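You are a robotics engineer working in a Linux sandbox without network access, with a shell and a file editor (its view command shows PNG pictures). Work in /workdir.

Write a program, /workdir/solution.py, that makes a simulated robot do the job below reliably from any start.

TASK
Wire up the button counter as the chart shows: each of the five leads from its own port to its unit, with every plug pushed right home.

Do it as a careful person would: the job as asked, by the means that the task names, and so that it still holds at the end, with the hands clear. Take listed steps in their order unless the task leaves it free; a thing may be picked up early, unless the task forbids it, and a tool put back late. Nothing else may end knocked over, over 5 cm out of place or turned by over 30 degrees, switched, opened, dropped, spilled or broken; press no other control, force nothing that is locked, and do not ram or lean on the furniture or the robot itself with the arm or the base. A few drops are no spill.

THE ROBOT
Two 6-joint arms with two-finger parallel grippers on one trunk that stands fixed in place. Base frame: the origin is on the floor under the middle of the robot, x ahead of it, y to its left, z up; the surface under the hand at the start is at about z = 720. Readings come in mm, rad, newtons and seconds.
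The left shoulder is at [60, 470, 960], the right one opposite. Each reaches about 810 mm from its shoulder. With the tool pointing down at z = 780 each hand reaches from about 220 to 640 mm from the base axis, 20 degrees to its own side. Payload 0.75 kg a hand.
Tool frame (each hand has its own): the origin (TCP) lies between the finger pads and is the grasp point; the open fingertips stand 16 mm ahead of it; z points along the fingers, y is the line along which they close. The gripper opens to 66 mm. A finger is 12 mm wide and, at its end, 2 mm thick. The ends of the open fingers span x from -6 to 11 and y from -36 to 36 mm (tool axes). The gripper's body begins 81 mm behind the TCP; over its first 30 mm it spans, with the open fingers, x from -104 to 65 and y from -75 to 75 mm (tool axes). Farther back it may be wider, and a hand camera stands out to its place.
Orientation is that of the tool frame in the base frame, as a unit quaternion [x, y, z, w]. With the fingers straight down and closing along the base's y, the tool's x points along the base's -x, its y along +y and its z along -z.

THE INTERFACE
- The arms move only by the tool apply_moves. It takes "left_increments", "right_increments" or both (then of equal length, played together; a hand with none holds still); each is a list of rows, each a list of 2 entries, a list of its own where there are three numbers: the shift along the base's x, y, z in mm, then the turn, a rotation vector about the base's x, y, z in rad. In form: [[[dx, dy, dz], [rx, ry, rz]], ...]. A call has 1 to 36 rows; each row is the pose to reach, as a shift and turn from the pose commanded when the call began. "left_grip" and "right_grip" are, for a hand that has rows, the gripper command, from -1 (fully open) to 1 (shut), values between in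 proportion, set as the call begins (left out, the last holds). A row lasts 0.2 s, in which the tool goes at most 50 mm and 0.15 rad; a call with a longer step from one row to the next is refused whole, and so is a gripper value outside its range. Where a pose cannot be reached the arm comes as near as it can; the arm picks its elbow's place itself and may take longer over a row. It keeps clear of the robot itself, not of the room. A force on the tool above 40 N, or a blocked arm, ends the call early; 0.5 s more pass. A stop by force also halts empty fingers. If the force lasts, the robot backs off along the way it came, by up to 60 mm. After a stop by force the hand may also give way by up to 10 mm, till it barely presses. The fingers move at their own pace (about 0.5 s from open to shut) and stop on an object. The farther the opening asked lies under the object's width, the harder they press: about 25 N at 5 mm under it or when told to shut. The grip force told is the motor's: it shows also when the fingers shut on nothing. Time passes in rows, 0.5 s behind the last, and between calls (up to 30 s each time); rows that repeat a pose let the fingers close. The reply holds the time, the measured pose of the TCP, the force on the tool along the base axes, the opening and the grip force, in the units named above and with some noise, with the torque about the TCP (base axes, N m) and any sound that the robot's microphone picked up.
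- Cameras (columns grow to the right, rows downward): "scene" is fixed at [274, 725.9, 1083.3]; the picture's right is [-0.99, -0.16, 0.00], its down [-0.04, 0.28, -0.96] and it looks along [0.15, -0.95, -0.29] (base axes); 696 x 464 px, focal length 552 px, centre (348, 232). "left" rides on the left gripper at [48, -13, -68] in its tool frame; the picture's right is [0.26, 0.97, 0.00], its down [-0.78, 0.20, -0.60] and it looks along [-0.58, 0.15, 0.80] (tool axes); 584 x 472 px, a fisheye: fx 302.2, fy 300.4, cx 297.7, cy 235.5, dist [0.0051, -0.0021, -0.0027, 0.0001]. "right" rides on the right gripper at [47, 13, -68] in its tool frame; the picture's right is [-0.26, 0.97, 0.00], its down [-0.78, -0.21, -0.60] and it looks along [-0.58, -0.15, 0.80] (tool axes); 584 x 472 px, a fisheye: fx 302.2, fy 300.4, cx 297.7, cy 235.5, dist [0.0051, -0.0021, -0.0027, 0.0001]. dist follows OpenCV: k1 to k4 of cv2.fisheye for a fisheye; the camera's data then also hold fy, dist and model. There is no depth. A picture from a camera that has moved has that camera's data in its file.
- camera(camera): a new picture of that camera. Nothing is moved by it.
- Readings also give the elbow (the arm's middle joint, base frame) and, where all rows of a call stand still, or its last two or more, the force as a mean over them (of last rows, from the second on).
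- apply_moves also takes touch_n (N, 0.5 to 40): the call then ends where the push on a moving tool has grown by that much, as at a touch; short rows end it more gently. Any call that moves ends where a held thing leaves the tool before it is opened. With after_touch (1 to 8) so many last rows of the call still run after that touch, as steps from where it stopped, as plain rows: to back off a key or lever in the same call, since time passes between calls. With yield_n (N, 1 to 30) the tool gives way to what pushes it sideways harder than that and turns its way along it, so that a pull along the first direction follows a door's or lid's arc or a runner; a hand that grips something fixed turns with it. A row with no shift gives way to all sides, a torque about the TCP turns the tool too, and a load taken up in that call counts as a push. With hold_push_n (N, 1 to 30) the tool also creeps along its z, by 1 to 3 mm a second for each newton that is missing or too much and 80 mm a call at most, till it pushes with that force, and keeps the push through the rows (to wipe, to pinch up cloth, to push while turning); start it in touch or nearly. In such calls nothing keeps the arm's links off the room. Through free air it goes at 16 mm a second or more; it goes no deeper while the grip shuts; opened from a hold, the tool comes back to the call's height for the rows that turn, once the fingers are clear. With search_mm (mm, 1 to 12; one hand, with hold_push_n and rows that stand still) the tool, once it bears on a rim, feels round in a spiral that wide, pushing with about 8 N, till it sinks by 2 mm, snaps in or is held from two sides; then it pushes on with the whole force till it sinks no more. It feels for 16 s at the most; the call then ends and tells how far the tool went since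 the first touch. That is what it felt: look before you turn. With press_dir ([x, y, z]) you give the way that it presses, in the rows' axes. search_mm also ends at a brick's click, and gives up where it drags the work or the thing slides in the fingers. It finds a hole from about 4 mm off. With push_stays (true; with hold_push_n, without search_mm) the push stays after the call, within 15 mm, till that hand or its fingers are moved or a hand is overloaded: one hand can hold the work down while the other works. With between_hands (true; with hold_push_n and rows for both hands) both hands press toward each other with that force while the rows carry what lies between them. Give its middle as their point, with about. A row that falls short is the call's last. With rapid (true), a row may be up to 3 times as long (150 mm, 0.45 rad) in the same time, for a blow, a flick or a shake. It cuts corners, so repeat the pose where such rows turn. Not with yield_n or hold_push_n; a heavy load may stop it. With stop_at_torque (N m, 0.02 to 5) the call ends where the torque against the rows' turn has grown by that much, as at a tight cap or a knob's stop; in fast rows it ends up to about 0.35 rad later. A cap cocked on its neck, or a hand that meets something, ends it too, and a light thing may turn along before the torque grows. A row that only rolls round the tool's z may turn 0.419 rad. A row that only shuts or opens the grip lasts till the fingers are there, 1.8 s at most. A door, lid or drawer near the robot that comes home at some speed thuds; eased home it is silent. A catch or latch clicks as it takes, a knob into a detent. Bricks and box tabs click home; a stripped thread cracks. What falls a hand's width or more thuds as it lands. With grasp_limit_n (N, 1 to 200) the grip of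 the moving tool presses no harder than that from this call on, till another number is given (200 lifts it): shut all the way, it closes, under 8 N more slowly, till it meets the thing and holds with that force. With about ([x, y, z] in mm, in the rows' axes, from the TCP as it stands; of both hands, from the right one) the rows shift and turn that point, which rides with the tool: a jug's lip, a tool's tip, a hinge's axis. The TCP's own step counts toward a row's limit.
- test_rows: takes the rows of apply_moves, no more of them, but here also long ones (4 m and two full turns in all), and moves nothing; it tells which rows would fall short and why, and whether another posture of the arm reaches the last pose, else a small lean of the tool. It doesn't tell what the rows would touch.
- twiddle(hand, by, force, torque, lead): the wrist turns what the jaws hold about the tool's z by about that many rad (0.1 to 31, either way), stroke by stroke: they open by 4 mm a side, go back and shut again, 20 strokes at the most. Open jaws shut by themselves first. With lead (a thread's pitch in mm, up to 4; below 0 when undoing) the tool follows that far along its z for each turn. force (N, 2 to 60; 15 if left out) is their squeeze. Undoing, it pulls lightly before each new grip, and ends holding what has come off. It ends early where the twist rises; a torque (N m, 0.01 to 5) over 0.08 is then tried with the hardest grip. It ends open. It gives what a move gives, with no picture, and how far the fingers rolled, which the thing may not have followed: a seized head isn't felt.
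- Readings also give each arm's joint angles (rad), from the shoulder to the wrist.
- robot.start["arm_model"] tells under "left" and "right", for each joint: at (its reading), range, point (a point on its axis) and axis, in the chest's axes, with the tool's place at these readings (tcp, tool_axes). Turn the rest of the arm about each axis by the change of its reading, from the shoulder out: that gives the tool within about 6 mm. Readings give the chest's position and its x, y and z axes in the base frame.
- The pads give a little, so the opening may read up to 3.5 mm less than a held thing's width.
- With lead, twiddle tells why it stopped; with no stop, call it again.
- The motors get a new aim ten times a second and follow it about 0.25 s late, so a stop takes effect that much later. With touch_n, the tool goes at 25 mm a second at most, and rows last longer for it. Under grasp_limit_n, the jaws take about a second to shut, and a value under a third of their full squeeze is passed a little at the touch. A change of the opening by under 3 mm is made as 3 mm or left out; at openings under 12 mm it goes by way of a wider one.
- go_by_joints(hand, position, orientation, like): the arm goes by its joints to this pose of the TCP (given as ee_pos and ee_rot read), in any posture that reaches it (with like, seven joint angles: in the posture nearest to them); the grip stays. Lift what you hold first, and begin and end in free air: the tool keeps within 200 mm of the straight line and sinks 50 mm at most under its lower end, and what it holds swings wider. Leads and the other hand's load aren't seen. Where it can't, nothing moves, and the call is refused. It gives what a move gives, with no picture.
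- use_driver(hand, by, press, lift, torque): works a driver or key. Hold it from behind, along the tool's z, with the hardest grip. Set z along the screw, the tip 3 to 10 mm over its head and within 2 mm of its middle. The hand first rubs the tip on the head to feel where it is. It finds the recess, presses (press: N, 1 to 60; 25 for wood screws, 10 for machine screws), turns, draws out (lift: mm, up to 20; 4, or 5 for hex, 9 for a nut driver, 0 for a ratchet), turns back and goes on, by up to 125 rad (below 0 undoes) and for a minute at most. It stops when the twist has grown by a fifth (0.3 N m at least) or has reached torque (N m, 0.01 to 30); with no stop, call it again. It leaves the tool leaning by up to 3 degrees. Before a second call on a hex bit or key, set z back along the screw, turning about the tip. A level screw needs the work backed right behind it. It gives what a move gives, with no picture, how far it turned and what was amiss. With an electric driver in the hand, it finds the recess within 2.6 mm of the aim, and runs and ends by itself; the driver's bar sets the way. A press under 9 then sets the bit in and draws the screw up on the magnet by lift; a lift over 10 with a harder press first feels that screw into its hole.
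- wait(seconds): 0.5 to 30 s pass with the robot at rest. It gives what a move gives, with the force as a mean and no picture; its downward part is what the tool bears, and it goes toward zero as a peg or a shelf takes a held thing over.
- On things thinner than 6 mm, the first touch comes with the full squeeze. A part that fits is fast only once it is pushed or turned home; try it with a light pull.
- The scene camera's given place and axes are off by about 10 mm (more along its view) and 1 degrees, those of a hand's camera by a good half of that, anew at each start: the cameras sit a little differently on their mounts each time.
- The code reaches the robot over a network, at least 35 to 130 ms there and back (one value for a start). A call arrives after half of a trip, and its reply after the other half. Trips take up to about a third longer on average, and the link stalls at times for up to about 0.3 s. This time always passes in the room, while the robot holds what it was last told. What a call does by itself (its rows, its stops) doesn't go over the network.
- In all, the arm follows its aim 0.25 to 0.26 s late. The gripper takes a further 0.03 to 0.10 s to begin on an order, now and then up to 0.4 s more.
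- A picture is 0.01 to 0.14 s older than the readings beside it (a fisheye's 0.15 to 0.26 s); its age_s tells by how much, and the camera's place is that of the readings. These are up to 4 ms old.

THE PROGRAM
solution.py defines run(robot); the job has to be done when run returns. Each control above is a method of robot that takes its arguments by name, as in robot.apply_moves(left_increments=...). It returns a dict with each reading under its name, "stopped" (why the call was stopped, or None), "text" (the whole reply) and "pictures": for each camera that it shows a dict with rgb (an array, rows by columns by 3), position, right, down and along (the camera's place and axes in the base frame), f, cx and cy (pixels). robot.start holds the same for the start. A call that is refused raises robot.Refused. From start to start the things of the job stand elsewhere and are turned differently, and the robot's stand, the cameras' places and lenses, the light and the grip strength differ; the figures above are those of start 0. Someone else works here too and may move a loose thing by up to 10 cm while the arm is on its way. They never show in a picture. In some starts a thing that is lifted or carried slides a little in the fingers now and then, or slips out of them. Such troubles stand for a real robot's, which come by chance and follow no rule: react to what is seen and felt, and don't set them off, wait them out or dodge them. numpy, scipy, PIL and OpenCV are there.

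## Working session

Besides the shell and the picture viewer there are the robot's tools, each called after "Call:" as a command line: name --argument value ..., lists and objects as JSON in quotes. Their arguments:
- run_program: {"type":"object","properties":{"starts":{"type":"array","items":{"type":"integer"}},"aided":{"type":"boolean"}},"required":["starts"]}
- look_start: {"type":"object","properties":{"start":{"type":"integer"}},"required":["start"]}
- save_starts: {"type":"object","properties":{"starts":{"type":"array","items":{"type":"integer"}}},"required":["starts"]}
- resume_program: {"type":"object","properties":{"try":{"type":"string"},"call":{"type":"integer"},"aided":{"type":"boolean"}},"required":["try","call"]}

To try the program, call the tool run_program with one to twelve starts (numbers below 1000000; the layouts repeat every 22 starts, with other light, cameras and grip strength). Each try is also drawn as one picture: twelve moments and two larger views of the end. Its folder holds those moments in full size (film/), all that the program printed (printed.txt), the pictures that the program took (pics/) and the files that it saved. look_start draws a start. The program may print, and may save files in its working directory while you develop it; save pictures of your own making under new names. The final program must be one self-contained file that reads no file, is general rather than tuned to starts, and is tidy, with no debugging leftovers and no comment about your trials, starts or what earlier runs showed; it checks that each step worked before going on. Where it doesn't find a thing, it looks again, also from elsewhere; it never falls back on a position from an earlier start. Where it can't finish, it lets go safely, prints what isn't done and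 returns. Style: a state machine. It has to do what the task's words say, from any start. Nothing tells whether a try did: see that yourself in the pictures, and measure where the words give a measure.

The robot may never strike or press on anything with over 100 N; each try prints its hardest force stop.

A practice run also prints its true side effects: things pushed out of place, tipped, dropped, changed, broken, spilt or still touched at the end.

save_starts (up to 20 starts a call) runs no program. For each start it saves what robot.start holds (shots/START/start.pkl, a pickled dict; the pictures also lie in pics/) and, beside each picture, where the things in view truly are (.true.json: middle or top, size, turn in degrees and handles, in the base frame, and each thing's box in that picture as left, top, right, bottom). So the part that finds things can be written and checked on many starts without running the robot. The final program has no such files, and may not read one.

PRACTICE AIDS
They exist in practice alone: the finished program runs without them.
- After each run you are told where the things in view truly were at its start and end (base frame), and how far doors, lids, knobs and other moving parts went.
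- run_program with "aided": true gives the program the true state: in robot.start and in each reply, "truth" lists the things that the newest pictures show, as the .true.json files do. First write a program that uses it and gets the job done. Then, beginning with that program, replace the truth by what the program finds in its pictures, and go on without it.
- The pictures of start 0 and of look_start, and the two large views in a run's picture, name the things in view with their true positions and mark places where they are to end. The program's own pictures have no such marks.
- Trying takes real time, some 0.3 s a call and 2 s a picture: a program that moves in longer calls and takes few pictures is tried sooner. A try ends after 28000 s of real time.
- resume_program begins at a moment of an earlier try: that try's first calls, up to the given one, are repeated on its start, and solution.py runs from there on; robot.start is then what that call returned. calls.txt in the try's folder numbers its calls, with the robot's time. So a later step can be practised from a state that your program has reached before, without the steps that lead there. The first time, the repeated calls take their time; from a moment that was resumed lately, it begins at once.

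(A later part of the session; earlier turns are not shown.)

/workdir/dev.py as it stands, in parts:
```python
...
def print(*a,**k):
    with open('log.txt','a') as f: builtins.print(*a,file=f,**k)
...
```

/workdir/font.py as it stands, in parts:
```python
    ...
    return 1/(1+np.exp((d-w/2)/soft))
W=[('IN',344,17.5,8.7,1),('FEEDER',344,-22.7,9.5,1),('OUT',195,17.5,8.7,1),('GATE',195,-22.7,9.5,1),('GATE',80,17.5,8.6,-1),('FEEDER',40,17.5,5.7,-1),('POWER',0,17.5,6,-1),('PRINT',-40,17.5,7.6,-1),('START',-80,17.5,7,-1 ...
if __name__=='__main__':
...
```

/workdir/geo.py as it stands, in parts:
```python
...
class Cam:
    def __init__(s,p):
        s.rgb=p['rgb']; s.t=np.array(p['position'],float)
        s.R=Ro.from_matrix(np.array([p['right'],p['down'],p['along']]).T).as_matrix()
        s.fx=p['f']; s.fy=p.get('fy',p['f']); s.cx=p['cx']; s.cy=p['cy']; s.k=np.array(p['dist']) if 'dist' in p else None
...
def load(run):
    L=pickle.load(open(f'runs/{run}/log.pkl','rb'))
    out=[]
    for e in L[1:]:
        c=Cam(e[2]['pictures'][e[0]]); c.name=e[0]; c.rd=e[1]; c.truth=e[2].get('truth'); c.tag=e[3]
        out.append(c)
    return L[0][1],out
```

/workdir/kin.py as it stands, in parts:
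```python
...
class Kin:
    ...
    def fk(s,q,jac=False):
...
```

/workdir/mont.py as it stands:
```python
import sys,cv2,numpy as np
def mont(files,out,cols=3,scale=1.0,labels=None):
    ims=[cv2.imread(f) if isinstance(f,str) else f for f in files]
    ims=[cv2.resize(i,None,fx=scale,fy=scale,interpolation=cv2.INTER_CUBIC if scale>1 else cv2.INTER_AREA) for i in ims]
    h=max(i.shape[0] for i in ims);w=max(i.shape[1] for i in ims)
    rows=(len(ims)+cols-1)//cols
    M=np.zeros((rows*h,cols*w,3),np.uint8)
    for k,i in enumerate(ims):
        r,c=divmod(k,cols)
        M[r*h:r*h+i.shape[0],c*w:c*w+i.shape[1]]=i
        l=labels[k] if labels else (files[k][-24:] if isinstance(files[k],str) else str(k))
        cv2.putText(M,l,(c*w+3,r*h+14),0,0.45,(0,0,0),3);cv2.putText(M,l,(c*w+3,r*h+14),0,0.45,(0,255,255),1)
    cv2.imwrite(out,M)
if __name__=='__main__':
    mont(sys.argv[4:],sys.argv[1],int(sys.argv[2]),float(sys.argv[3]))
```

```bash
cd /workdir; mkdir -p src; cat > src/a_geometry.py <<'E'
import cv2
import numpy as np
from scipy.spatial.transform import Rotation

# ---------------------------------------------------------------- geometry
# Lengths are in mm. A pose is a 4 x 4 matrix.

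UP = np.array([0.0, 0.0, 1.0])


def pose_of(rotation=np.eye(3), position=(0, 0, 0)):
    pose = np.eye(4)
    pose[:3, :3], pose[:3, 3] = rotation, position
    return pose


def shift(x=0.0, y=0.0, z=0.0):
    return pose_of(position=(x, y, z))


def turn(yaw=0.0, pitch=0.0, roll=0.0):
    """A turn about z, then y, then x, in degrees."""
    return pose_of(Rotation.from_euler("ZYX", [yaw, pitch, roll], degrees=True).as_matrix())


def inv(pose):
    return pose_of(pose[:3, :3].T, -pose[:3, :3].T @ pose[:3, 3])


def apply(pose, points):
    return np.asarray(points, float) @ pose[:3, :3].T + pose[:3, 3]


def twist(step):
    """The pose that a shift and a rotation vector (six numbers) stand for."""
    return pose_of(cv2.Rodrigues(np.array(step[3:6], float))[0], step[:3])


def untwist(pose):
    return np.r_[pose[:3, 3], Rotation.from_matrix(pose[:3, :3]).as_rotvec()]


def unit(vectors):
    return vectors / (np.linalg.norm(vectors, axis=-1, keepdims=True) + 1e-12)


def heading(pose):
    """The direction of a pose's x axis on the table, in degrees."""
    return np.degrees(np.arctan2(pose[1, 0], pose[0, 0]))


def solve(residuals, start, spread, soft=1.0, rounds=6):
    """Robust Gauss-Newton fit of parameters that are expected within `spread` of zero.

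    `residuals` gives one row for each measurement, in units of its noise.
    Returns the parameters, their covariance and the size of each row's misfit.
    """
    x, spread = np.array(start, float), np.asarray(spread, float)
    for _ in range(rounds):
        r = residuals(x)
        r = r.reshape(len(r), -1)
        weight = np.repeat(1 / (1 + (r ** 2).sum(1) / soft ** 2), r.shape[1])
        jac = np.array([(residuals(x + 1e-3 * step).ravel() - r.ravel()) * 1e3 for step in np.diag(spread)])
        normal = (jac * weight) @ jac.T + np.eye(len(x))
        x -= spread * np.linalg.solve(normal, (jac * weight) @ r.ravel() + x / spread)
    r = residuals(x)
    return x, np.linalg.inv(normal) * np.outer(spread, spread), np.linalg.norm(r.reshape(len(r), -1), axis=1)


class Picture:
    """A hand camera's picture with its fisheye lens. Points are given in the camera's own frame."""

    def __init__(self, data):
        self.rgb = data["rgb"].astype(np.float32)
        self.grey = self.rgb.mean(2)
        self.focal = np.array([data["f"], data["fy"]])
        self.centre = np.array([data["cx"], data["cy"]])
        self.dist = np.r_[np.asarray(data["dist"])[::-1], 1.0]
        axes = Rotation.from_matrix(np.array([data["right"], data["down"], data["along"]]).T)
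        self.read_pose = pose_of(axes.as_matrix(), data["position"])

    def project(self, points):
        radius = np.hypot(points[..., 0], points[..., 1]) + 1e-9
        angle = np.arctan2(radius, points[..., 2])
        bent = np.where(angle < 1.3, np.polyval(self.dist, angle ** 2), 2.0) * angle
        return points[..., :2] * (bent / radius)[..., None] * self.focal + self.centre

    def rays(self, pixels):
        flat = (np.asarray(pixels, float) - self.centre) / self.focal
        bent = np.linalg.norm(flat, axis=-1, keepdims=True) + 1e-9
        angle = bent
        for _ in range(4):
            angle = bent / np.polyval(self.dist, angle ** 2)
        return np.concatenate([flat * np.sin(angle) / bent, np.cos(angle)], -1)

    def shows(self, pixels, margin=4):
        """Which pixels lie inside both the frame and the lens's circle."""
        size = np.array(self.grey.shape[::-1])
        inside = np.all((pixels >= margin) & (pixels < size - margin), -1)
        return inside & (np.linalg.norm(pixels - self.centre, axis=-1) < 1.04 * self.focal[0] - margin)

    def sample(self, pixels, image=None):
        pixels = np.ascontiguousarray(pixels, np.float32)
        return cv2.remap(self.grey if image is None else image, pixels, None, cv2.INTER_LINEAR,
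                         borderMode=cv2.BORDER_REPLICATE)


def summit(values):
    """The place of an array's highest value, to a fraction of a cell, and that value."""
    index = np.unravel_index(np.argmax(values), values.shape)
    place = np.array(index, float)
    for axis, i in enumerate(index):
        if 0 < i < values.shape[axis] - 1:
            a, b, c = (values[index[:axis] + (i + k,) + index[axis + 1:]] for k in (-1, 0, 1))
            place[axis] += 0.5 * (a - c) / min(a - 2 * b + c, -1e-9)
    return place, float(values[index])
E
cat > src/b_board.py <<'E'


# ---------------------------------------------------------------- the board
# Board frame: the origin is the mouth of the POWER port, x runs into the units' common
# front plane, y to the left and z up.

PORT_HEIGHT = 44.0

# Strokes of the capitals printed on the units: advance and polylines, in percent of their height.
GLYPHS = {
    "A": (105, [[14, 6, 52, 94, 91, 6], [30, 33, 75, 33]]),
    "B": (105, [[20, 8, 20, 92, 65, 92, 80, 84, 82, 66, 62, 52, 20, 52], [62, 52, 84, 42, 88, 26, 80, 13, 62, 8, 20, 8]]),
    "C": (105, [[88, 72, 76, 88, 55, 93, 32, 87, 19, 68, 16, 50, 19, 32, 32, 13, 55, 7, 77, 13, 89, 30]]),
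    "D": (105, [[20, 8, 20, 92, 52, 92, 76, 83, 88, 62, 88, 38, 76, 17, 52, 8, 20, 8]]),
    "E": (97, [[81, 92, 20, 92, 20, 8, 83, 8], [20, 51, 76, 51]]),
    "F": (89, [[75, 92, 20, 92, 20, 8], [20, 48, 73, 48]]),
    "G": (113, [[90, 74, 78, 88, 56, 93, 32, 87, 19, 68, 16, 50, 19, 32, 33, 13, 58, 7, 80, 12, 94, 22, 94, 44, 64, 44]]),
    "I": (42, [[21, 8, 21, 92]]),
    "L": (89, [[20, 92, 20, 8, 76, 8]]),
    "N": (105, [[19, 8, 19, 92, 27, 92, 78, 8, 86, 8, 86, 92]]),
    "O": (113, [[56, 93, 32, 87, 19, 68, 16, 50, 19, 32, 32, 13, 56, 7, 81, 13, 94, 32, 97, 50, 94, 68, 81, 87, 56, 93]]),
    "P": (97, [[20, 8, 20, 92, 60, 92, 77, 85, 82, 68, 77, 51, 60, 43, 20, 43]]),
    "R": (105, [[20, 8, 20, 92, 65, 92, 82, 85, 87, 70, 82, 54, 65, 46, 20, 46], [62, 46, 88, 8]]),
    "S": (97, [[78, 77, 68, 90, 48, 94, 27, 89, 18, 74, 26, 60, 48, 52, 72, 43, 81, 28, 72, 12, 48, 7, 25, 11, 15, 25]]),
    "T": (89, [[10, 92, 79, 92], [44, 92, 44, 8]]),
    "U": (105, [[19, 92, 19, 36, 26, 15, 52, 7, 79, 15, 86, 36, 86, 92]]),
    "W": (137, [[12, 92, 37, 8, 69, 92, 100, 8, 125, 92]]),
    "Y": (97, [[14, 92, 48, 44, 83, 92], [48, 44, 48, 8]]),
    " ": (40, []),
}
KERNING = {"AT": -11, "TA": -11, "TO": -3, "RY": -5}

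# The print: text, middle (y, z), height of the letters, and +1 for light ink or -1 for dark.
WORDS = [
    ("IN", 344.1, 17.6, 8.5, 1), ("FEEDER", 344.0, -22.7, 9.63, 1),
    ("OUT", 194.8, 17.65, 8.49, 1), ("GATE", 194.8, -22.7, 9.39, 1),
    ("GATE", 79.9, 17.7, 8.52, -1), ("FEEDER", 40.0, 17.65, 5.6, -1), ("POWER", 0.0, 17.65, 5.95, -1),
    ("PRINT", -39.8, 17.7, 7.54, -1), ("START", -79.85, 17.65, 6.98, -1), ("BUTTON COUNTER", 0.1, -22.75, 9.39, -1),
    ("OUT", -167.8, 17.65, 8.49, -1), ("START", -167.9, -22.75, 9.38, -1),
    ("USB", -267.6, 17.65, 8.49, 1), ("LABELS", -267.6, -22.7, 9.36, 1),
    ("OUT", -374.2, 17.65, 8.47, 1), ("BATTERY", -374.2, -22.7, 8.44, 1),
]


class Panel:
    """The print on the units' fronts, by which a camera finds where it is."""

    CELL, LEFT, TOP = 0.125, 440.0, 50.0

    def __init__(self):
        self.ink = np.zeros((800, 7200), np.float32)
        self.words, self.letters = [], []
        for text, y, z, height, sign in WORDS:
            scale = height / 100
            advances = [GLYPHS[c][0] + KERNING.get(text[i:i + 2], 0) for i, c in enumerate(text)]
            left = y + sum(advances) * scale / 2
            self.words.append((y, z, left - y + 0.5, height / 2 + 2))
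            for letter, advance in zip(text, advances):
                width, strokes = GLYPHS[letter]
                for stroke in strokes:
                    self._draw(np.c_[left - np.array(stroke[::2]) * scale, z + (np.array(stroke[1::2]) - 50) * scale],
                               0.19 * height, sign)
                if strokes:
                    self.letters.append((left - width * scale / 2, z, max(width, 90) * scale / 2, height / 2 + 1.2))
                left -= advance * scale

    def _draw(self, line, thickness, sign):
        cells = np.round(([self.LEFT, self.TOP] - line) / self.CELL * 16).astype(np.int32)
        cv2.polylines(self.ink, [cells], False, sign, int(round(thickness / self.CELL)), shift=4)

    def _template(self, ys, zs, blur):
        """The print at these places, blurred by so many mm along y and z."""
        columns, rows = (self.LEFT - ys) / self.CELL, (self.TOP - zs) / self.CELL
        c0, r0 = int(columns[0]) - 40, int(rows[0]) - 40
        patch = self.ink[r0:int(rows[-1]) + 42, c0:int(columns[-1]) + 42]
        patch = cv2.GaussianBlur(patch, (0, 0), blur[0] / self.CELL, sigmaY=blur[1] / self.CELL)
        return cv2.remap(patch, *np.meshgrid(np.float32(columns - c0), np.float32(rows - r0)), cv2.INTER_LINEAR)

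    def _likeness(self, picture, view, mark, reach, cell):
        """How well a mark matches the picture at each shift within reach; None where it can't be seen."""
        y, z, half_width, half_height = mark
        probe = picture.project(apply(view, [[0, y, z], [0, y + 1, z], [0, y, z + 1]]))
        across, upward = probe[1] - probe[0], probe[2] - probe[0]
        area = abs(across[0] * upward[1] - across[1] * upward[0]) + 1e-9
        grain = np.array([np.linalg.norm(upward), np.linalg.norm(across)]) / area
        if not picture.shows(probe[0], 8) or grain.max() > 1.7:
            return None
        n = int(np.ceil(reach / cell))
        ny, nz = int(half_width / cell) + n, int(half_height / cell) + n
        ys, zs = y - cell * np.arange(-ny, ny + 1), z - cell * np.arange(-nz, nz + 1)
        plane = np.stack(np.broadcast_arrays(0.0, ys[None, :], zs[:, None]), -1)
        seen = picture.sample(picture.project(apply(view, plane)))
        template = self._template(ys[n:-n], zs[n:-n], np.maximum(0.8 * grain, 0.5 * cell))
        return cv2.matchTemplate(seen, template, cv2.TM_CCOEFF_NORMED)

    def _match(self, picture, camera, marks, reach, cell, least):
        """The marks that are found within reach of where they are expected: board points and pixels."""
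        view, points, places = inv(camera), [], []
        for mark in marks:
            likeness = self._likeness(picture, view, mark, reach, cell)
            if likeness is None:
                continue
            place, score = summit(likeness)
            n = len(likeness) // 2
            if score > least and np.abs(place - n).max() < n:
                points.append([0, mark[0], mark[1]])
                places.append([0, mark[0] - (place[1] - n) * cell, mark[1] - (place[0] - n) * cell])
        points, places = np.reshape(points, (-1, 3)), np.reshape(places, (-1, 3))
        return points, picture.project(apply(view, places))

    def vote(self, picture, camera, reach):
        """Slides the camera along the fronts to where most words agree. Returns their support and its pose."""
        view = inv(camera)
        maps = [self._likeness(picture, view, word, reach, 1.0) for word in self.words]
        maps = [cv2.dilate(np.maximum(m - 0.4, 0), np.ones((5, 7))) * word[2] ** 0.5
                for m, word in zip(maps, self.words) if m is not None]
        if not maps:
            return 0.0, camera
        total = cv2.GaussianBlur(sum(maps), (0, 0), 1.5)
        place, support = summit(total)
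        down, right = place - len(total) // 2
        return support, shift(0, right, down) @ camera

    def register(self, picture, camera, spread, stages):
        """Refines a camera's pose in the board frame. Returns it with the letters that bear it out.

        `spread` is how far off the pose may be (mm, rad); each stage names marks and how far to seek them.
        """
        step, points, pixels = np.zeros(6), np.zeros((0, 3)), np.zeros((0, 2))
        for marks, reach in stages:
            points, pixels = self._match(picture, camera @ twist(step), marks, reach, 0.25 + reach / 20, 0.72)
            if not len(points):
                continue
            for noise in (0.25 * reach + 1, 0.3):
                step, _, misfit = solve(
                    lambda x: (picture.project(apply(inv(camera @ twist(x)), points)) - pixels) / noise,
                    step, np.repeat(spread, 3), soft=2.0, rounds=4)
            points, pixels = points[misfit < 4], pixels[misfit < 4]
        return camera @ twist(step), points, pixels

    def search(self, picture, camera):
        """Finds a camera's pose from a guess that may be many cm and some degrees off."""
        guesses = [shift(x, *camera[1:3, 3]) @ turn(yaw) @ pose_of(camera[:3, :3])
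                   for x in np.minimum(camera[0, 3] + np.arange(-80, 81, 16), -60) for yaw in (-12, -6, 0, 6, 12)]
        votes = sorted((self.vote(picture, guess, 45) for guess in guesses), key=lambda v: -v[0])
        stages = [(self.words, 8), (self.words, 8), (self.letters, 3), (self.letters, 1.5)]
        return max((self.register(picture, v[1], (25, 0.1), stages) for v in votes[:4]), key=lambda f: len(f[1]))
E
cat > build.sh <<'E'
#!/bin/bash
cd /workdir; cat src/*.py > core.py
E
chmod +x build.sh; ./build.sh
cat > reg.py <<'E'
from core import *
import pickle,sys,time
np.set_printoptions(precision=2,suppress=True,linewidth=200)
def tcp(rd,h): return pose_of(Rotation.from_quat(rd[h+'_ee_rot']).as_matrix(),rd[h+'_ee_pos'])
if __name__=='__main__':
  P=Panel()
  for run in sys.argv[1:]:
    L=pickle.load(open(f'runs/{run}/log.pkl','rb')); out=[]
    E=[(e[0],e[1],Picture(e[2]['pictures'][e[0]]),e[3]) for e in L[1:]]
    e=[e for e in E if e[3]=='board'][3]
    t=time.time();best=None
    for y in [-60,-130,10]:
        c,pts,px=P.search(e[2],inv(shift(545,y,764))@e[2].read_pose)
        if best is None or len(pts)>best[1]: best=(c,len(pts))
        if len(pts)>20: break
    B=e[2].read_pose@inv(best[0]); print(run,time.time()-t,best[1],B[:3,3],np.degrees(untwist(B)[3:]))
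    B=shift(B[0,3],B[1,3],764)@turn(heading(B)); s='';t=time.time()
    for h,rd,p,tag in E:
        if tag=='finger': continue
        _,c=P.vote(p,inv(B)@p.read_pose,35)
        c,pts,px=P.register(p,c,(15,0.08),[(P.words,8),(P.words,6),(P.letters,3),(P.letters,1.5)])
        r=np.sqrt(np.mean((p.project(apply(inv(c),pts))-px)**2)) if len(pts) else 0
        s+=f' {len(pts)}:{r:.2f}'; out.append((h,rd,p.read_pose,tag,c,pts,px,p.focal,p.centre,p.dist))
    print(s,time.time()-t)
    pickle.dump((L[0][1]['arm_model'],B,out),open(f'tmp/reg_{run}.pkl','wb'))
E
python3 reg.py 007_start{1,5,9,10,14,17}
```

```text
007_start1 1.7051575183868408 45 [553.09 -98.83 761.53] [ 3.53  0.89 -3.38]
 1:0.00 18:0.07 16:0.10 45:0.09 37:0.08 22:0.17 10:0.07 18:0.07 13:0.06 9:0.07 10:0.07 25:0.09 18:0.08 8:0.08 38:0.11 26:0.08 7:0.10 7:0.06 5:0.20 7:0.10 7:0.07 10:0.08 20:0.12 8:0.05 3:0.10 8:0.09 3:0.07 5:0.06 5:0.05 7:0.07 0:0.00 0:0.00 0:0.00 9:0.07 0:0.00 1:0.00 3.195199489593506
007_start5 1.190166711807251 29 [491.44 -41.92 763.68] [-0.88 -0.88  2.58]
 16:0.11 14:0.07 28:0.07 29:0.09 32:0.07 10:0.07 11:0.08 9:0.06 11:0.07 10:0.07 14:0.08 13:0.09 32:0.14 2:0.13 29:0.10 18:0.11 7:0.10 7:0.11 4:0.08 19:0.12 29:0.15 9:0.11 38:0.09 1:0.00 1:0.00 0:0.00 1:0.00 0:0.00 2:0.00 1:0.00 3:0.17 0:0.00 13:0.11 7:0.09 6:0.06 0:0.00 2.404876708984375
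007_start9 1.4424388408660889 26 [500.32 -60.94 759.66] [-1.61  0.8  -2.33]
 10:0.11 15:0.07 30:0.09 26:0.10 33:0.07 17:0.10 11:0.11 10:0.10 17:0.09 21:0.10 20:0.10 17:0.11 31:0.14 8:0.09 30:0.11 22:0.13 14:0.09 0:0.00 5:0.08 7:0.07 1:0.00 25:0.09 18:0.08 3:0.13 2:0.02 1:0.00 0:0.00 3:0.18 0:0.00 1:0.00 3:0.08 3:0.11 17:0.12 0:0.00 0:0.00 0:0.00 2.6527414321899414
007_start10 1.452014446258545 26 [500.56 -52.83 755.93] [-1.05 -0.19  2.87]
 15:0.10 17:0.08 26:0.08 26:0.10 28:0.08 13:0.08 9:0.06 12:0.11 12:0.08 18:0.10 9:0.07 10:0.09 31:0.13 4:0.18 22:0.12 2:0.00 0:0.00 0:0.00 8:0.06 8:0.06 7:0.07 4:0.06 5:0.06 0:0.00 0:0.00 5:0.15 6:0.06 5:0.04 4:0.10 0:0.00 5:0.06 8:0.10 16:0.12 9:0.09 0:0.00 0:0.00 2.6202640533447266
007_start14 1.681396484375 35 [494.   -91.62 765.4 ] [ 1.13 -0.46  0.09]
 16:0.10 18:0.07 32:0.10 35:0.09 24:0.10 23:0.15 22:0.17 18:0.11 23:0.11 22:0.10 20:0.12 20:0.11 30:0.10 13:0.09 33:0.11 19:0.08 1:0.00 3:0.07 4:0.06 12:0.09 0:0.00 17:0.08 27:0.09 13:0.20 13:0.12 12:0.09 13:0.11 14:0.12 15:0.12 13:0.15 14:0.15 1:0.00 6:0.09 13:0.07 0:0.00 0:0.00 2.6034786701202393
007_start17 1.5299391746520996 39 [508.45 -65.18 756.15] [ 0.66  2.07 -1.96]
 22:0.11 23:0.09 34:0.09 39:0.08 44:0.11 20:0.09 19:0.09 15:0.10 20:0.10 22:0.09 28:0.11 20:0.10 30:0.12 9:0.08 31:0.09 23:0.12 0:0.00 0:0.00 13:0.11 7:0.37 7:0.07 9:0.11 26:0.09 1:0.00 1:0.00 1:0.00 1:0.00 0:0.00 3:0.04 1:0.00 1:0.00 1:0.00 8:0.12 0:0.00 0:0.00 0:0.00 2.762916088104248
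```

```bash
cd /workdir; cat > ov.py <<'E'
from reg import *
from mont import mont
def overlay(p,c,P,px=None,gamma=0.7):
    im=np.ascontiguousarray((255*(p.rgb/255)**gamma).astype(np.uint8)[...,::-1])
    for l in P.letters:
        u=p.project(apply(inv(c),[0,l[0],l[1]])); cv2.circle(im,tuple(np.round(u).astype(int).tolist()),1,(0,0,255),-1)
    if px is not None:
        for u in px: cv2.circle(im,tuple(np.round(u).astype(int).tolist()),2,(0,255,0),-1)
    return im
if __name__=='__main__':
    P=Panel();ims=[];lab=[]
    for a in sys.argv[1:]:
        run,i=a.split(':');i=int(i)
        L=pickle.load(open(f'runs/{run}/log.pkl','rb'));E=[e for e in L[1:] if e[3]!='finger']
        m,B,out=pickle.load(open(f'tmp/reg_{run}.pkl','rb'))
        p=Picture(E[i][2]['pictures'][E[i][0]]); ims.append(overlay(p,out[i][4],P,out[i][6]));lab.append(a)
    mont(ims,'tmp/m.png',3,1,lab)
E
python3 ov.py 007_start5:23 007_start9:25 007_start17:24 007_start1:0 007_start1:31 007_start10:16
```

```text
(no output)
```

View /workdir/tmp/m.png

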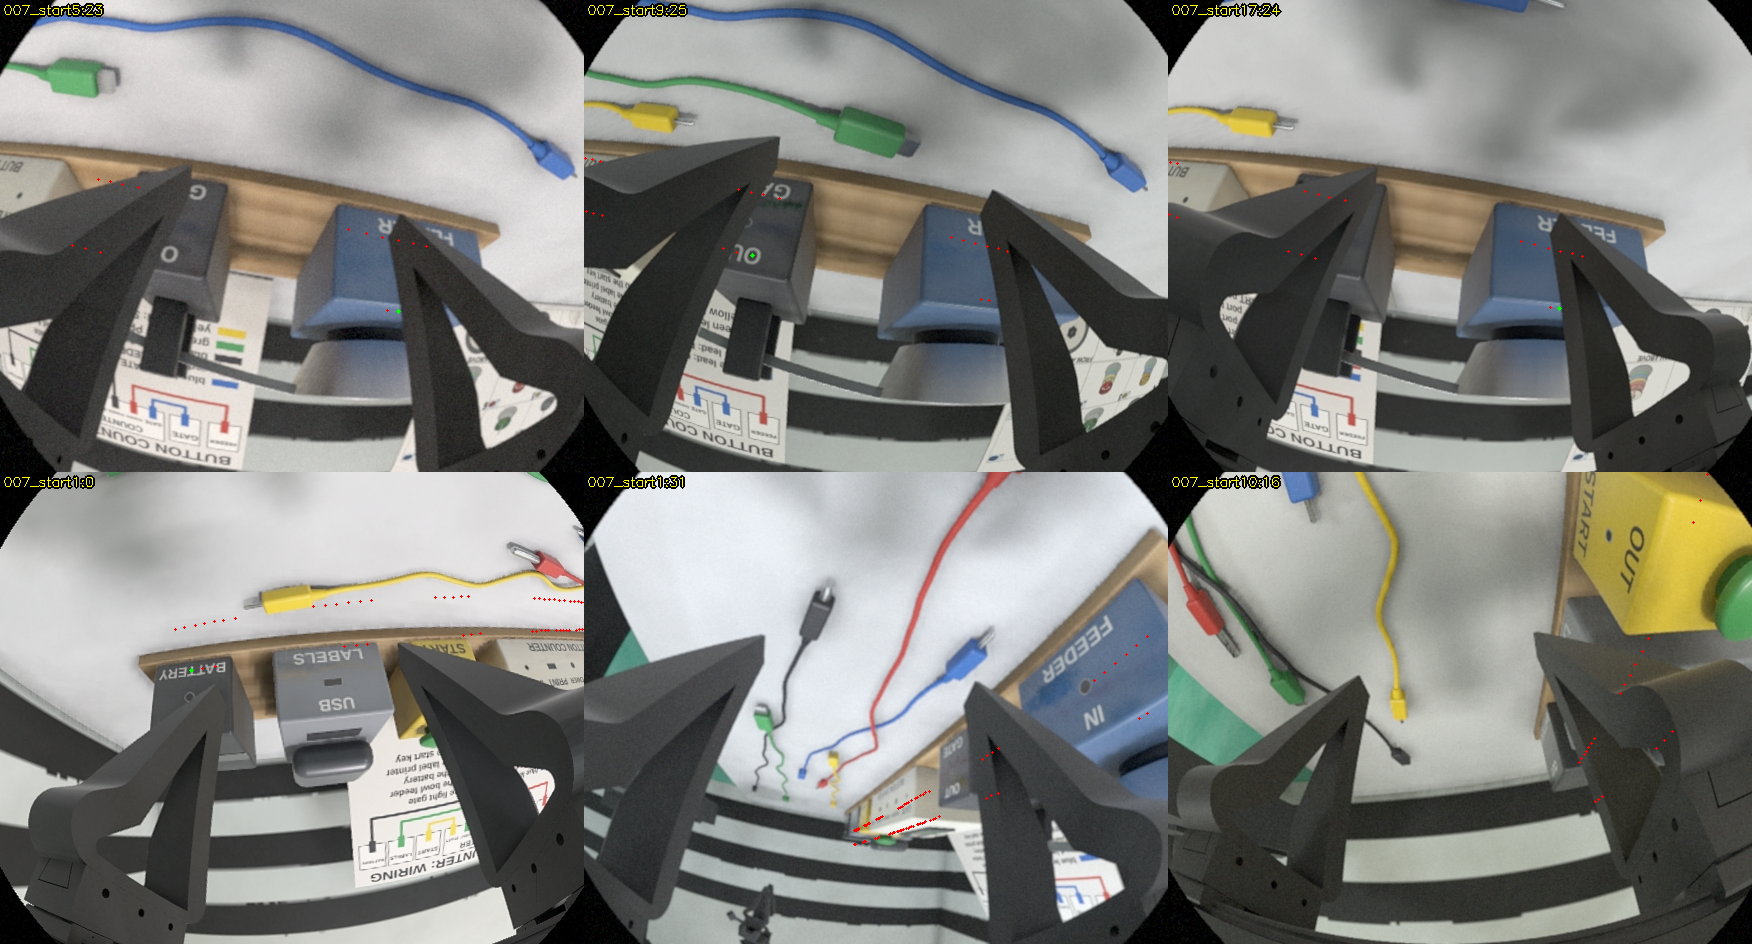

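```bash
cd /workdir; cat > kfit.py <<'E'
from reg import *
from kin import Kin
from scipy.optimize import least_squares
def getq(rd,h): return np.array(rd[h+'_joint angles'])[[0,1,3,4,5,6]]
def lens(f,c,d):
    p=Picture.__new__(Picture);p.focal,p.centre,p.dist=f,c,d;return p
def info(p,c,pts):
    r0=p.project(apply(inv(c),pts)).ravel()
    J=np.array([(p.project(apply(inv(c@twist(e*1e-4)),pts)).ravel()-r0)*1e4 for e in np.eye(6)]).T/0.2
    return np.linalg.inv(J.T@J+np.diag([1e-3]*3+[100]*3))
def data(run):
    model,B,out=pickle.load(open(f'tmp/reg_{run}.pkl','rb'));D=[]
    K={h:Kin(model[h]) for h in model}
    for h,rd,rp,tag,c,pts,px,f,ce,di in out:
        if len(pts)<7: continue
        q=getq(rd,h);p,R,J,P=K[h].fk(q,True)
        com=[(P[1]+P[2])/2,(P[2]+P[4])/2,P[4]+(p-P[4])*0.45];ms=[.8,.8,.9]
        tau=np.zeros(6)
        for i in range(6):
            for k,(cm,m) in enumerate(zip(com,ms)):
                if i<=[1,3,5][k]: tau[i]+=np.cross((cm-P[i])/1000,[0,0,-9.81*m])@J[3:,i]
        D.append(dict(h=h,q=q,rp=rp,c=c,cov=info(lens(f,ce,di),c,pts),A=J[3:].T,P=np.array(P),tau=tau,tag=tag,T=tcp(rd,h),n=len(pts),fkerr=p-rd[h+'_ee_pos']))
    return B,D
def predict(d,dq,mount):
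    M=np.eye(4)
    for a,p,x in zip(d['A'],d['P'],dq): M=M@shift(*p)@twist(np.r_[0,0,0,a*x])@shift(*-p)
    return M@d['rp']@twist(mount)
if __name__=='__main__':
  for run in sys.argv[1:]:
    B,D=data(run)
    def errs(x):
        Bx=shift(x[0],x[1],0)@B@turn(x[2]);E=[]
        for d in D:
            y=x[3:].reshape(2,-1)[int(d['h']=='left')]
            E.append(untwist(inv(d['c'])@inv(Bx)@predict(d,np.radians(y[:6]+y[12:18]*d['tau']),np.r_[y[6:9],np.radians(y[9:12])])))
        return np.array(E)
    Ws=[np.linalg.cholesky(np.linalg.inv(d['cov']+np.diag([.5**2]*3+[.002**2]*3))).T for d in D]
    sp=np.r_[50,50,10,np.tile([2]*6+[5]*3+[.7]*3+[.01,.1,.2,.5,.5,.5],2)]
    r=least_squares(lambda x:np.r_[np.concatenate([w@e for w,e in zip(Ws,errs(x))]),x/sp],np.zeros(len(sp)),loss='soft_l1',f_scale=2)
    print(run,B[:2,3]+r.x[:2],heading(B)+r.x[2]);print(r.x[3:].reshape(2,-1))
    E=errs(r.x)
    for d,e in zip(D,E):
        if run==sys.argv[1]: print(d['h'],d['tag'],d['n'],d['q'],d['c'][:3,:3]@e[:3],np.degrees(d['c'][:3,:3]@e[3:]),np.degrees(np.sqrt(np.diag(d['cov'])[3:])).max().round(2),d['fkerr'])
    m=np.array([np.sqrt(np.diag(d['cov'])[3:]).max()<0.004 for d in D]); print('rms',m.sum(),E[m,:3].std(0),np.degrees(E[m,3:].std(0)))
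E
python3 kfit.py 007_start{14,1,5,9,10,17}
```

```text
007_start14 [496.09 -99.04] 0.01071518562442833
[[-0.69  0.66 -1.18  1.92  1.27 -2.49 -2.49 -0.22  0.12 -0.75 -0.01 -0.27  0.   -0.04  0.13  0.01 -0.08 -0.  ]
 [-1.67  0.33 -0.84  4.08  0.03  0.08  3.96 -3.25  4.7   0.04 -0.44 -0.46 -0.   -0.08  0.4  -0.2   0.04 -0.  ]]
right board 16 [ 0.17  0.19  2.27  0.16  0.34 -0.24] [-1.71 -0.87 -0.96] [ 0.13 -0.39  0.03] 0.24 [-0.14  0.1   0.13]
right board 18 [ 0.54  0.29  2.2  -0.53  0.39  1.  ] [-0.45  0.04 -0.48] [ 0.02 -0.18  0.01] 0.16 [ 0.17 -0.27 -0.29]
right board 32 [ 0.87  0.39  2.   -0.83  0.63  1.67] [-0.32  0.05 -0.21] [-0.12 -0.03 -0.03] 0.11 [ 0.26 -0.04  0.23]
right board 35 [ 0.92  0.61  1.67 -0.5   0.62  1.15] [ 0.22  0.03 -0.39] [-0.03 -0.04  0.04] 0.13 [-0.29  0.08  0.18]
right board 24 [ 0.99  0.86  1.18 -0.44  0.95  1.3 ] [0.76 0.13 0.3 ] [0.05 0.18 0.07] 0.13 [-0.3   0.24  0.65]
right small 23 [ 0.54  0.34  2.16 -0.67  0.34  1.15] [-0.21 -0.13  0.12] [-0.09  0.05  0.37] 0.15 [-0.36 -0.72 -0.16]
right small 22 [ 0.53  0.36  2.18 -0.8   0.29  1.27] [-0.07 -0.01 -0.04] [ 0.   -0.07 -0.04] 0.15 [ 0.61 -0.19  0.37]
right small 18 [ 0.53  0.36  2.18 -0.77  0.33  1.23] [ 0.07 -0.07  0.2 ] [ 0.02 -0.07 -0.02] 0.16 [-0.15 -0.18 -0.12]
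right small 23 [ 0.57  0.35  2.15 -0.7   0.36  1.2 ] [0.16 0.19 0.05] [ 0.01 -0.12 -0.03] 0.18 [-0.09 -0.38  0.14]
right small 22 [ 0.55  0.34  2.16 -0.74  0.33  1.2 ] [-0.27 -0.1  -0.1 ] [ 0.01 -0.15 -0.  ] 0.16 [0.04 0.48 0.11]
right small 20 [ 0.52  0.35  2.13 -0.66  0.34  1.11] [-0.01 -0.06 -0.06] [ 0.02 -0.11 -0.02] 0.16 [-0.48  0.21 -0.39]
right small 20 [ 0.53  0.35  2.16 -0.72  0.33  1.19] [-0.35  0.21 -0.46] [ 0.   -0.1  -0.07] 0.16 [ 0.25  0.39 -0.1 ]
right side 30 [ 0.69  0.61  1.61  0.39  0.66 -0.89] [ 0.39  0.2  -0.11] [-0.05  0.12 -0.01] 0.07 [-0.06 -0.09  0.02]
right side 13 [ 0.38  0.47  1.88  0.56  0.74 -1.61] [0.16 0.41 0.17] [-0.06  0.07 -0.03] 0.08 [ 0.38  0.44 -0.22]
right side 33 [ 0.49  0.35  2.06  0.24  0.38 -0.51] [-0.14  0.01 -0.11] [-0.03 -0.04  0.01] 0.08 [-0.19 -0.43 -0.52]
right side 19 [ 0.8   0.59  1.62 -0.48  1.02  1.86] [0.23 0.37 0.3 ] [ 0.06  0.15 -0.13] 0.09 [-0.07  0.17  0.56]
left board 12 [ 0.69  0.35  2.08 -0.59  0.37  1.01] [-0.83 -0.3  -0.69] [ 0.07 -0.23  0.07] 0.41 [-0.11  0.4  -0.15]
left board 17 [ 0.93  0.75  1.45 -0.46  0.68  1.07] [ 0.65 -0.22 -0.68] [-0.05 -0.19 -0.01] 0.28 [ 0.01  0.53 -0.59]
left board 27 [ 1.09  0.84  1.13 -0.55  1.03  1.4 ] [1.68 0.11 0.26] [ 0.02  0.31 -0.15] 0.11 [-0.32 -0.46  0.56]
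left small 13 [ 0.73  0.45  1.97 -0.65  0.48  1.28] [-1.34 -0.73 -0.81] [ 0.1  -0.44  0.23] 0.21 [ 0.16 -0.08  0.31]
left small 13 [ 0.72  0.46  1.98 -0.71  0.44  1.32] [-1.01 -0.71 -0.72] [ 0.08 -0.38  0.18] 0.21 [-0.11  0.08 -0.59]
left small 12 [ 0.72  0.46  1.98 -0.65  0.47  1.27] [-0.82 -0.53 -0.64] [ 0.01 -0.38  0.14] 0.49 [ 0.41  0.47 -0.56]
left small 13 [ 0.68  0.42  2.02 -0.66  0.45  1.25] [-0.53 -0.12  0.1 ] [ 0.02 -0.11  0.06] 0.2 [0.43 0.   0.68]
left small 14 [ 0.71  0.42  2.   -0.67  0.46  1.28] [-0.46 -0.34 -0.25] [ 0.05 -0.1   0.09] 0.17 [ 0.17  0.4  -0.31]
left small 15 [ 0.7   0.46  1.93 -0.61  0.48  1.2 ] [-0.25  0.16 -0.07] [ 0.12 -0.06  0.08] 0.14 [-0.25 -0.47 -0.15]
left small 13 [ 0.71  0.46  1.97 -0.67  0.47  1.28] [-0.24 -0.42 -0.13] [ 0.05 -0.19  0.11] 0.2 [-0.27  0.72 -0.16]
left side 14 [ 0.51  0.46  1.84  0.53  0.68 -1.28] [ 0.7  -0.2   0.69] [ 0.15  0.19 -0.1 ] 0.1 [ 0.35 -0.52  0.2 ]
left side 13 [ 0.87  0.7   1.41 -0.45  1.15  1.87] [-0.61  0.19 -0.11] [-0.05 -0.06 -0.12] 0.13 [-0.3  -0.61  0.46]
rms 24 [0.25 0.55 0.41] [0.17 0.09 0.08]
007_start1 [ 543.58 -103.93] -0.43688211550724354
[[ 0.11 -0.3   0.35 -1.64  0.72 -2.6  -4.28 -2.58 -9.9  -0.35 -0.06 -0.29 -0.    0.03  0.07 -0.11  0.14 -0.  ]
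 [-0.7  -0.29  0.07  3.06 -0.91 -1.63  6.24 -3.79  5.13 -0.25  0.11  0.19 -0.    0.01  0.05  0.04 -0.22  0.  ]]
rms 8 [0.2  0.39 0.21] [0.07 0.09 0.06]
007_start5 [494.8  -47.04] 0.09585263171075242
[[-0.21  0.07  0.02  1.18 -0.31  1.55  1.57  5.47  1.96  0.07 -0.54 -0.15 -0.   -0.01  0.09 -0.26  0.16  0.  ]
 [ 1.07 -0.27  0.44 -2.98 -0.79  0.05  1.49 -4.22  4.46 -0.15  0.42  0.27  0.    0.01  0.06  0.01  0.09 -0.  ]]
rms 17 [0.23 0.28 0.16] [0.09 0.06 0.07]
007_start9 [501.68 -50.03] 0.06372547004146112
[[ 0.42  0.16 -0.19 -0.32 -1.35 -0.79 -1.94  1.64  2.75 -0.04  0.75  0.46  0.   -0.03  0.01  0.   -0.23  0.  ]
 [ 1.5   0.75 -0.1  -3.38 -1.52  1.5  -2.11  4.51  6.94 -0.17  0.32  0.06 -0.   -0.04 -0.05  0.24 -0.14  0.  ]]
rms 16 [0.38 0.3  0.32] [0.06 0.1  0.09]
007_start10 [494.67 -50.18] -0.09654653419614334
[[ -0.38   0.37  -0.36   1.17   0.55   1.62   6.89   0.64 -12.36  -0.29   0.01   0.12  -0.    -0.07   0.09  -0.02  -0.01  -0.  ]
 [ -0.64   0.63  -0.86   1.14   1.56  -3.32   4.48   0.66  15.    -0.32   0.01   0.32   0.    -0.04   0.08   0.     0.12   0.  ]]
rms 13 [0.27 0.34 0.12] [0.13 0.08 0.07]
007_start17 [496.87 -51.2 ] 0.1863541637323327
[[ 1.11  0.39 -0.48 -2.92 -0.16  0.91  2.24 -1.45 -9.85 -0.42 -0.28 -0.12  0.   -0.   -0.01  0.08 -0.04  0.  ]
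 [ 0.14  0.61 -0.44 -0.38  0.46 -2.69 -0.68 -1.48 -7.82  0.08 -0.27  0.17  0.   -0.05  0.07 -0.08 -0.14 -0.  ]]
rms 13 [0.23 0.19 0.17] [0.05 0.04 0.04]
```

```bash
cd /workdir; python3 - <<'E'
from reg import *
from mont import mont
ims=[];lab=[]
for s in [10,9]:
    L=pickle.load(open(f'runs/007_start{s}/log.pkl','rb'))
    for e in L[1:]:
        if e[3]=='finger' and (e[0]=='right')==(s==10):
            p=Picture(e[2]['pictures'][e[0]]);ims.append((255*(p.rgb/255)**.6).astype(np.uint8)[...,::-1]);lab.append(f"{s} {e[0]} {e[1][e[0]+'_grip_width']}")
            m=inv(tcp(e[1],e[0]))@p.read_pose
    print(m)
mont(ims,'tmp/m.png',4,.8,lab)
E
```

```text
[[ -0.26  -0.78  -0.58  48.32]
 [  0.97  -0.21  -0.15  12.94]
 [  0.    -0.6    0.8  -66.21]
 [  0.     0.     0.     1.  ]]
[[  0.26  -0.78  -0.58  46.17]
 [  0.97   0.21   0.15 -12.74]
 [  0.    -0.6    0.8  -67.85]
 [  0.     0.     0.     1.  ]]
```

View /workdir/tmp/m.png

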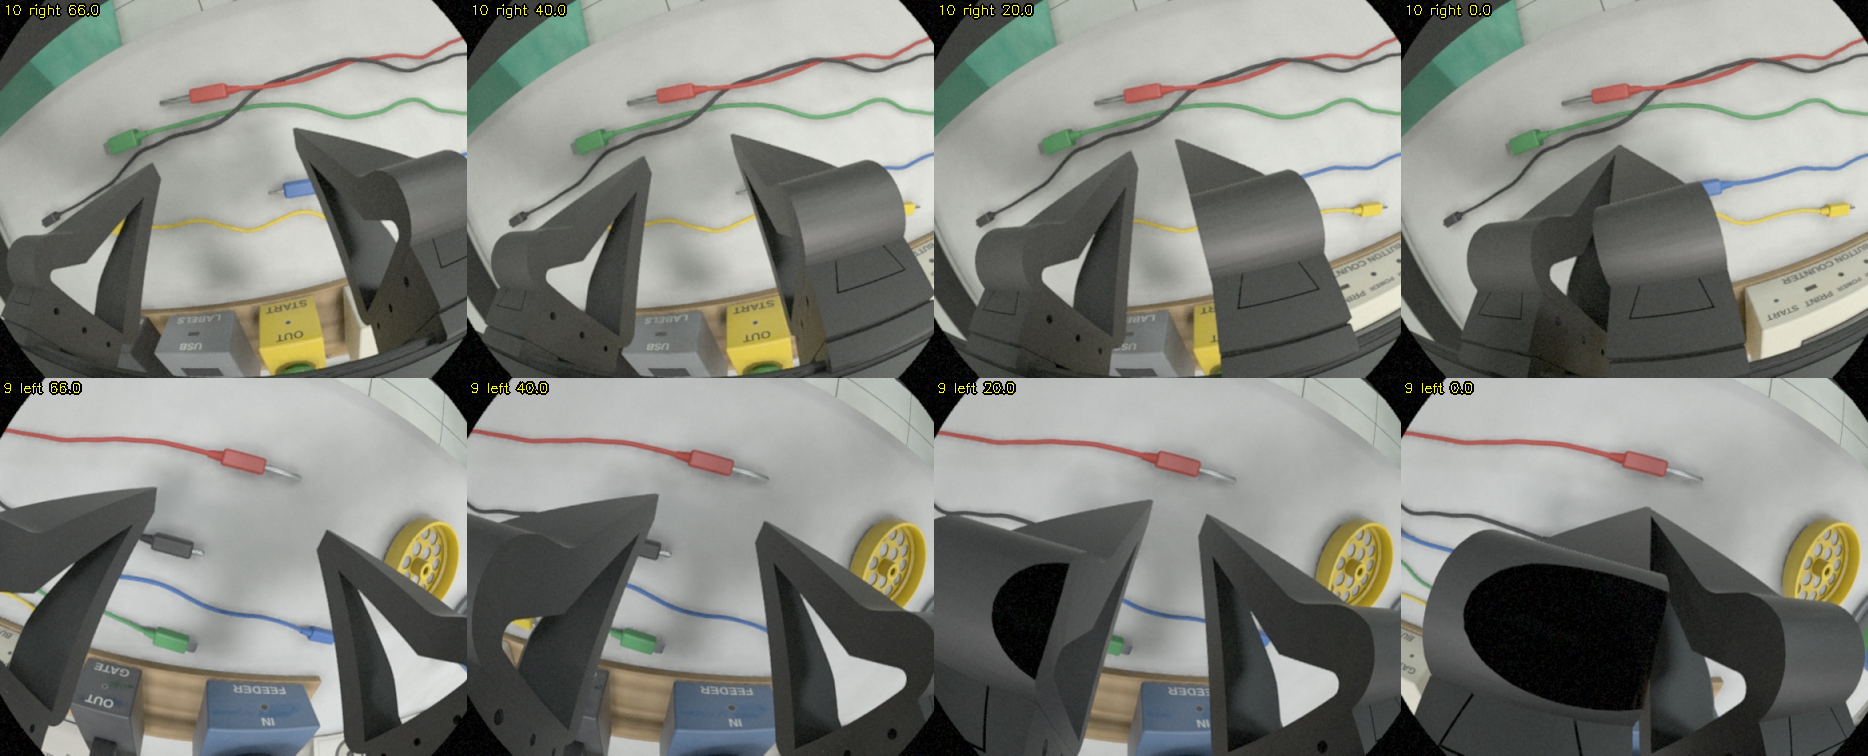

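```bash
cd /workdir; cat > ffit.py <<'E'
from reg import *
from mont import mont
from scipy.optimize import least_squares
KM={(14,'right'):[-2.49,-.22,.12,-.75,-.01,-.27],(14,'left'):[3.96,-3.25,4.7,.04,-.44,-.46],(1,'right'):[-4.28,-2.58,-9.9,-.35,-.06,-.29],(1,'left'):[6.24,-3.79,5.13,-.25,.11,.19],
(5,'right'):[1.57,5.47,1.96,.07,-.54,-.15],(5,'left'):[1.49,-4.22,4.46,-.15,.42,.27],(9,'right'):[-1.94,1.64,2.75,-.04,.75,.46],(9,'left'):[-2.11,4.51,6.94,-.17,.32,.06],
(10,'right'):[6.89,.64,-12.36,-.29,.01,.12],(10,'left'):[4.48,.66,15,-.32,.01,.32],(17,'right'):[2.24,-1.45,-9.85,-.42,-.28,-.12],(17,'left'):[-.68,-1.48,-7.82,.08,-.27,.17]}
D=[]
for k,(s,h) in enumerate(KM):
    L=pickle.load(open(f'runs/007_start{s}/log.pkl','rb'))
    for e in L[1:]:
        if e[3]=='finger' and e[0]==h:
            p=Picture(e[2]['pictures'][h]);w=e[1][h+'_grip_width']
            if w>10: D.append((k,p,w,inv(tcp(e[1],h))@p.read_pose))
km=np.array(list(KM.values()));km[:,3:]=np.radians(km[:,3:])
if __name__=='__main__':
    # corners by contour analysis
    V=[]
    for k,p,w,m in D:
        g=cv2.GaussianBlur(p.rgb.max(2),(0,0),.7);th=(np.percentile(g[150:330,200:400],80)+np.percentile(g[250:400,80:500],15))/2
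        mk=cv2.morphologyEx((g<th).astype(np.uint8),cv2.MORPH_OPEN,np.ones((2,2)))
        c=m@twist(km[k])
        cs,_=cv2.findContours(mk,cv2.RETR_LIST,cv2.CHAIN_APPROX_NONE);pts=np.vstack([q[:,0] for q in cs if len(q)>300])
        r=p.rays(pts)@c[:3,:3].T
        for sg in [-1,1]:
            if abs(sg*w/2-c[1,3])>25:
                t=(sg*w/2-c[1,3])/r[:,1];X=c[:3,3]+r*t[:,None];X=X[(t>0)&(np.abs(X[:,0])<40)&(X[:,2]>-60)&(X[:,2]<40)];V.append(X)
    im=np.full((1000,800,3),255,np.uint8)
    for i in range(0,1000,100): cv2.line(im,(0,i),(800,i),(200,200,200));cv2.line(im,(i,0),(i,1000),(200,200,200))
    rng=np.random.default_rng(0)
    for X in V:
        col=rng.integers(0,220,3).tolist()
        for x in X: cv2.circle(im,(int(400+x[0]*10),int(400-x[2]*10)),1,col,-1)
    cv2.imwrite('tmp/m.png',im)
E
python3 ffit.py
```

```text
(no output)
```

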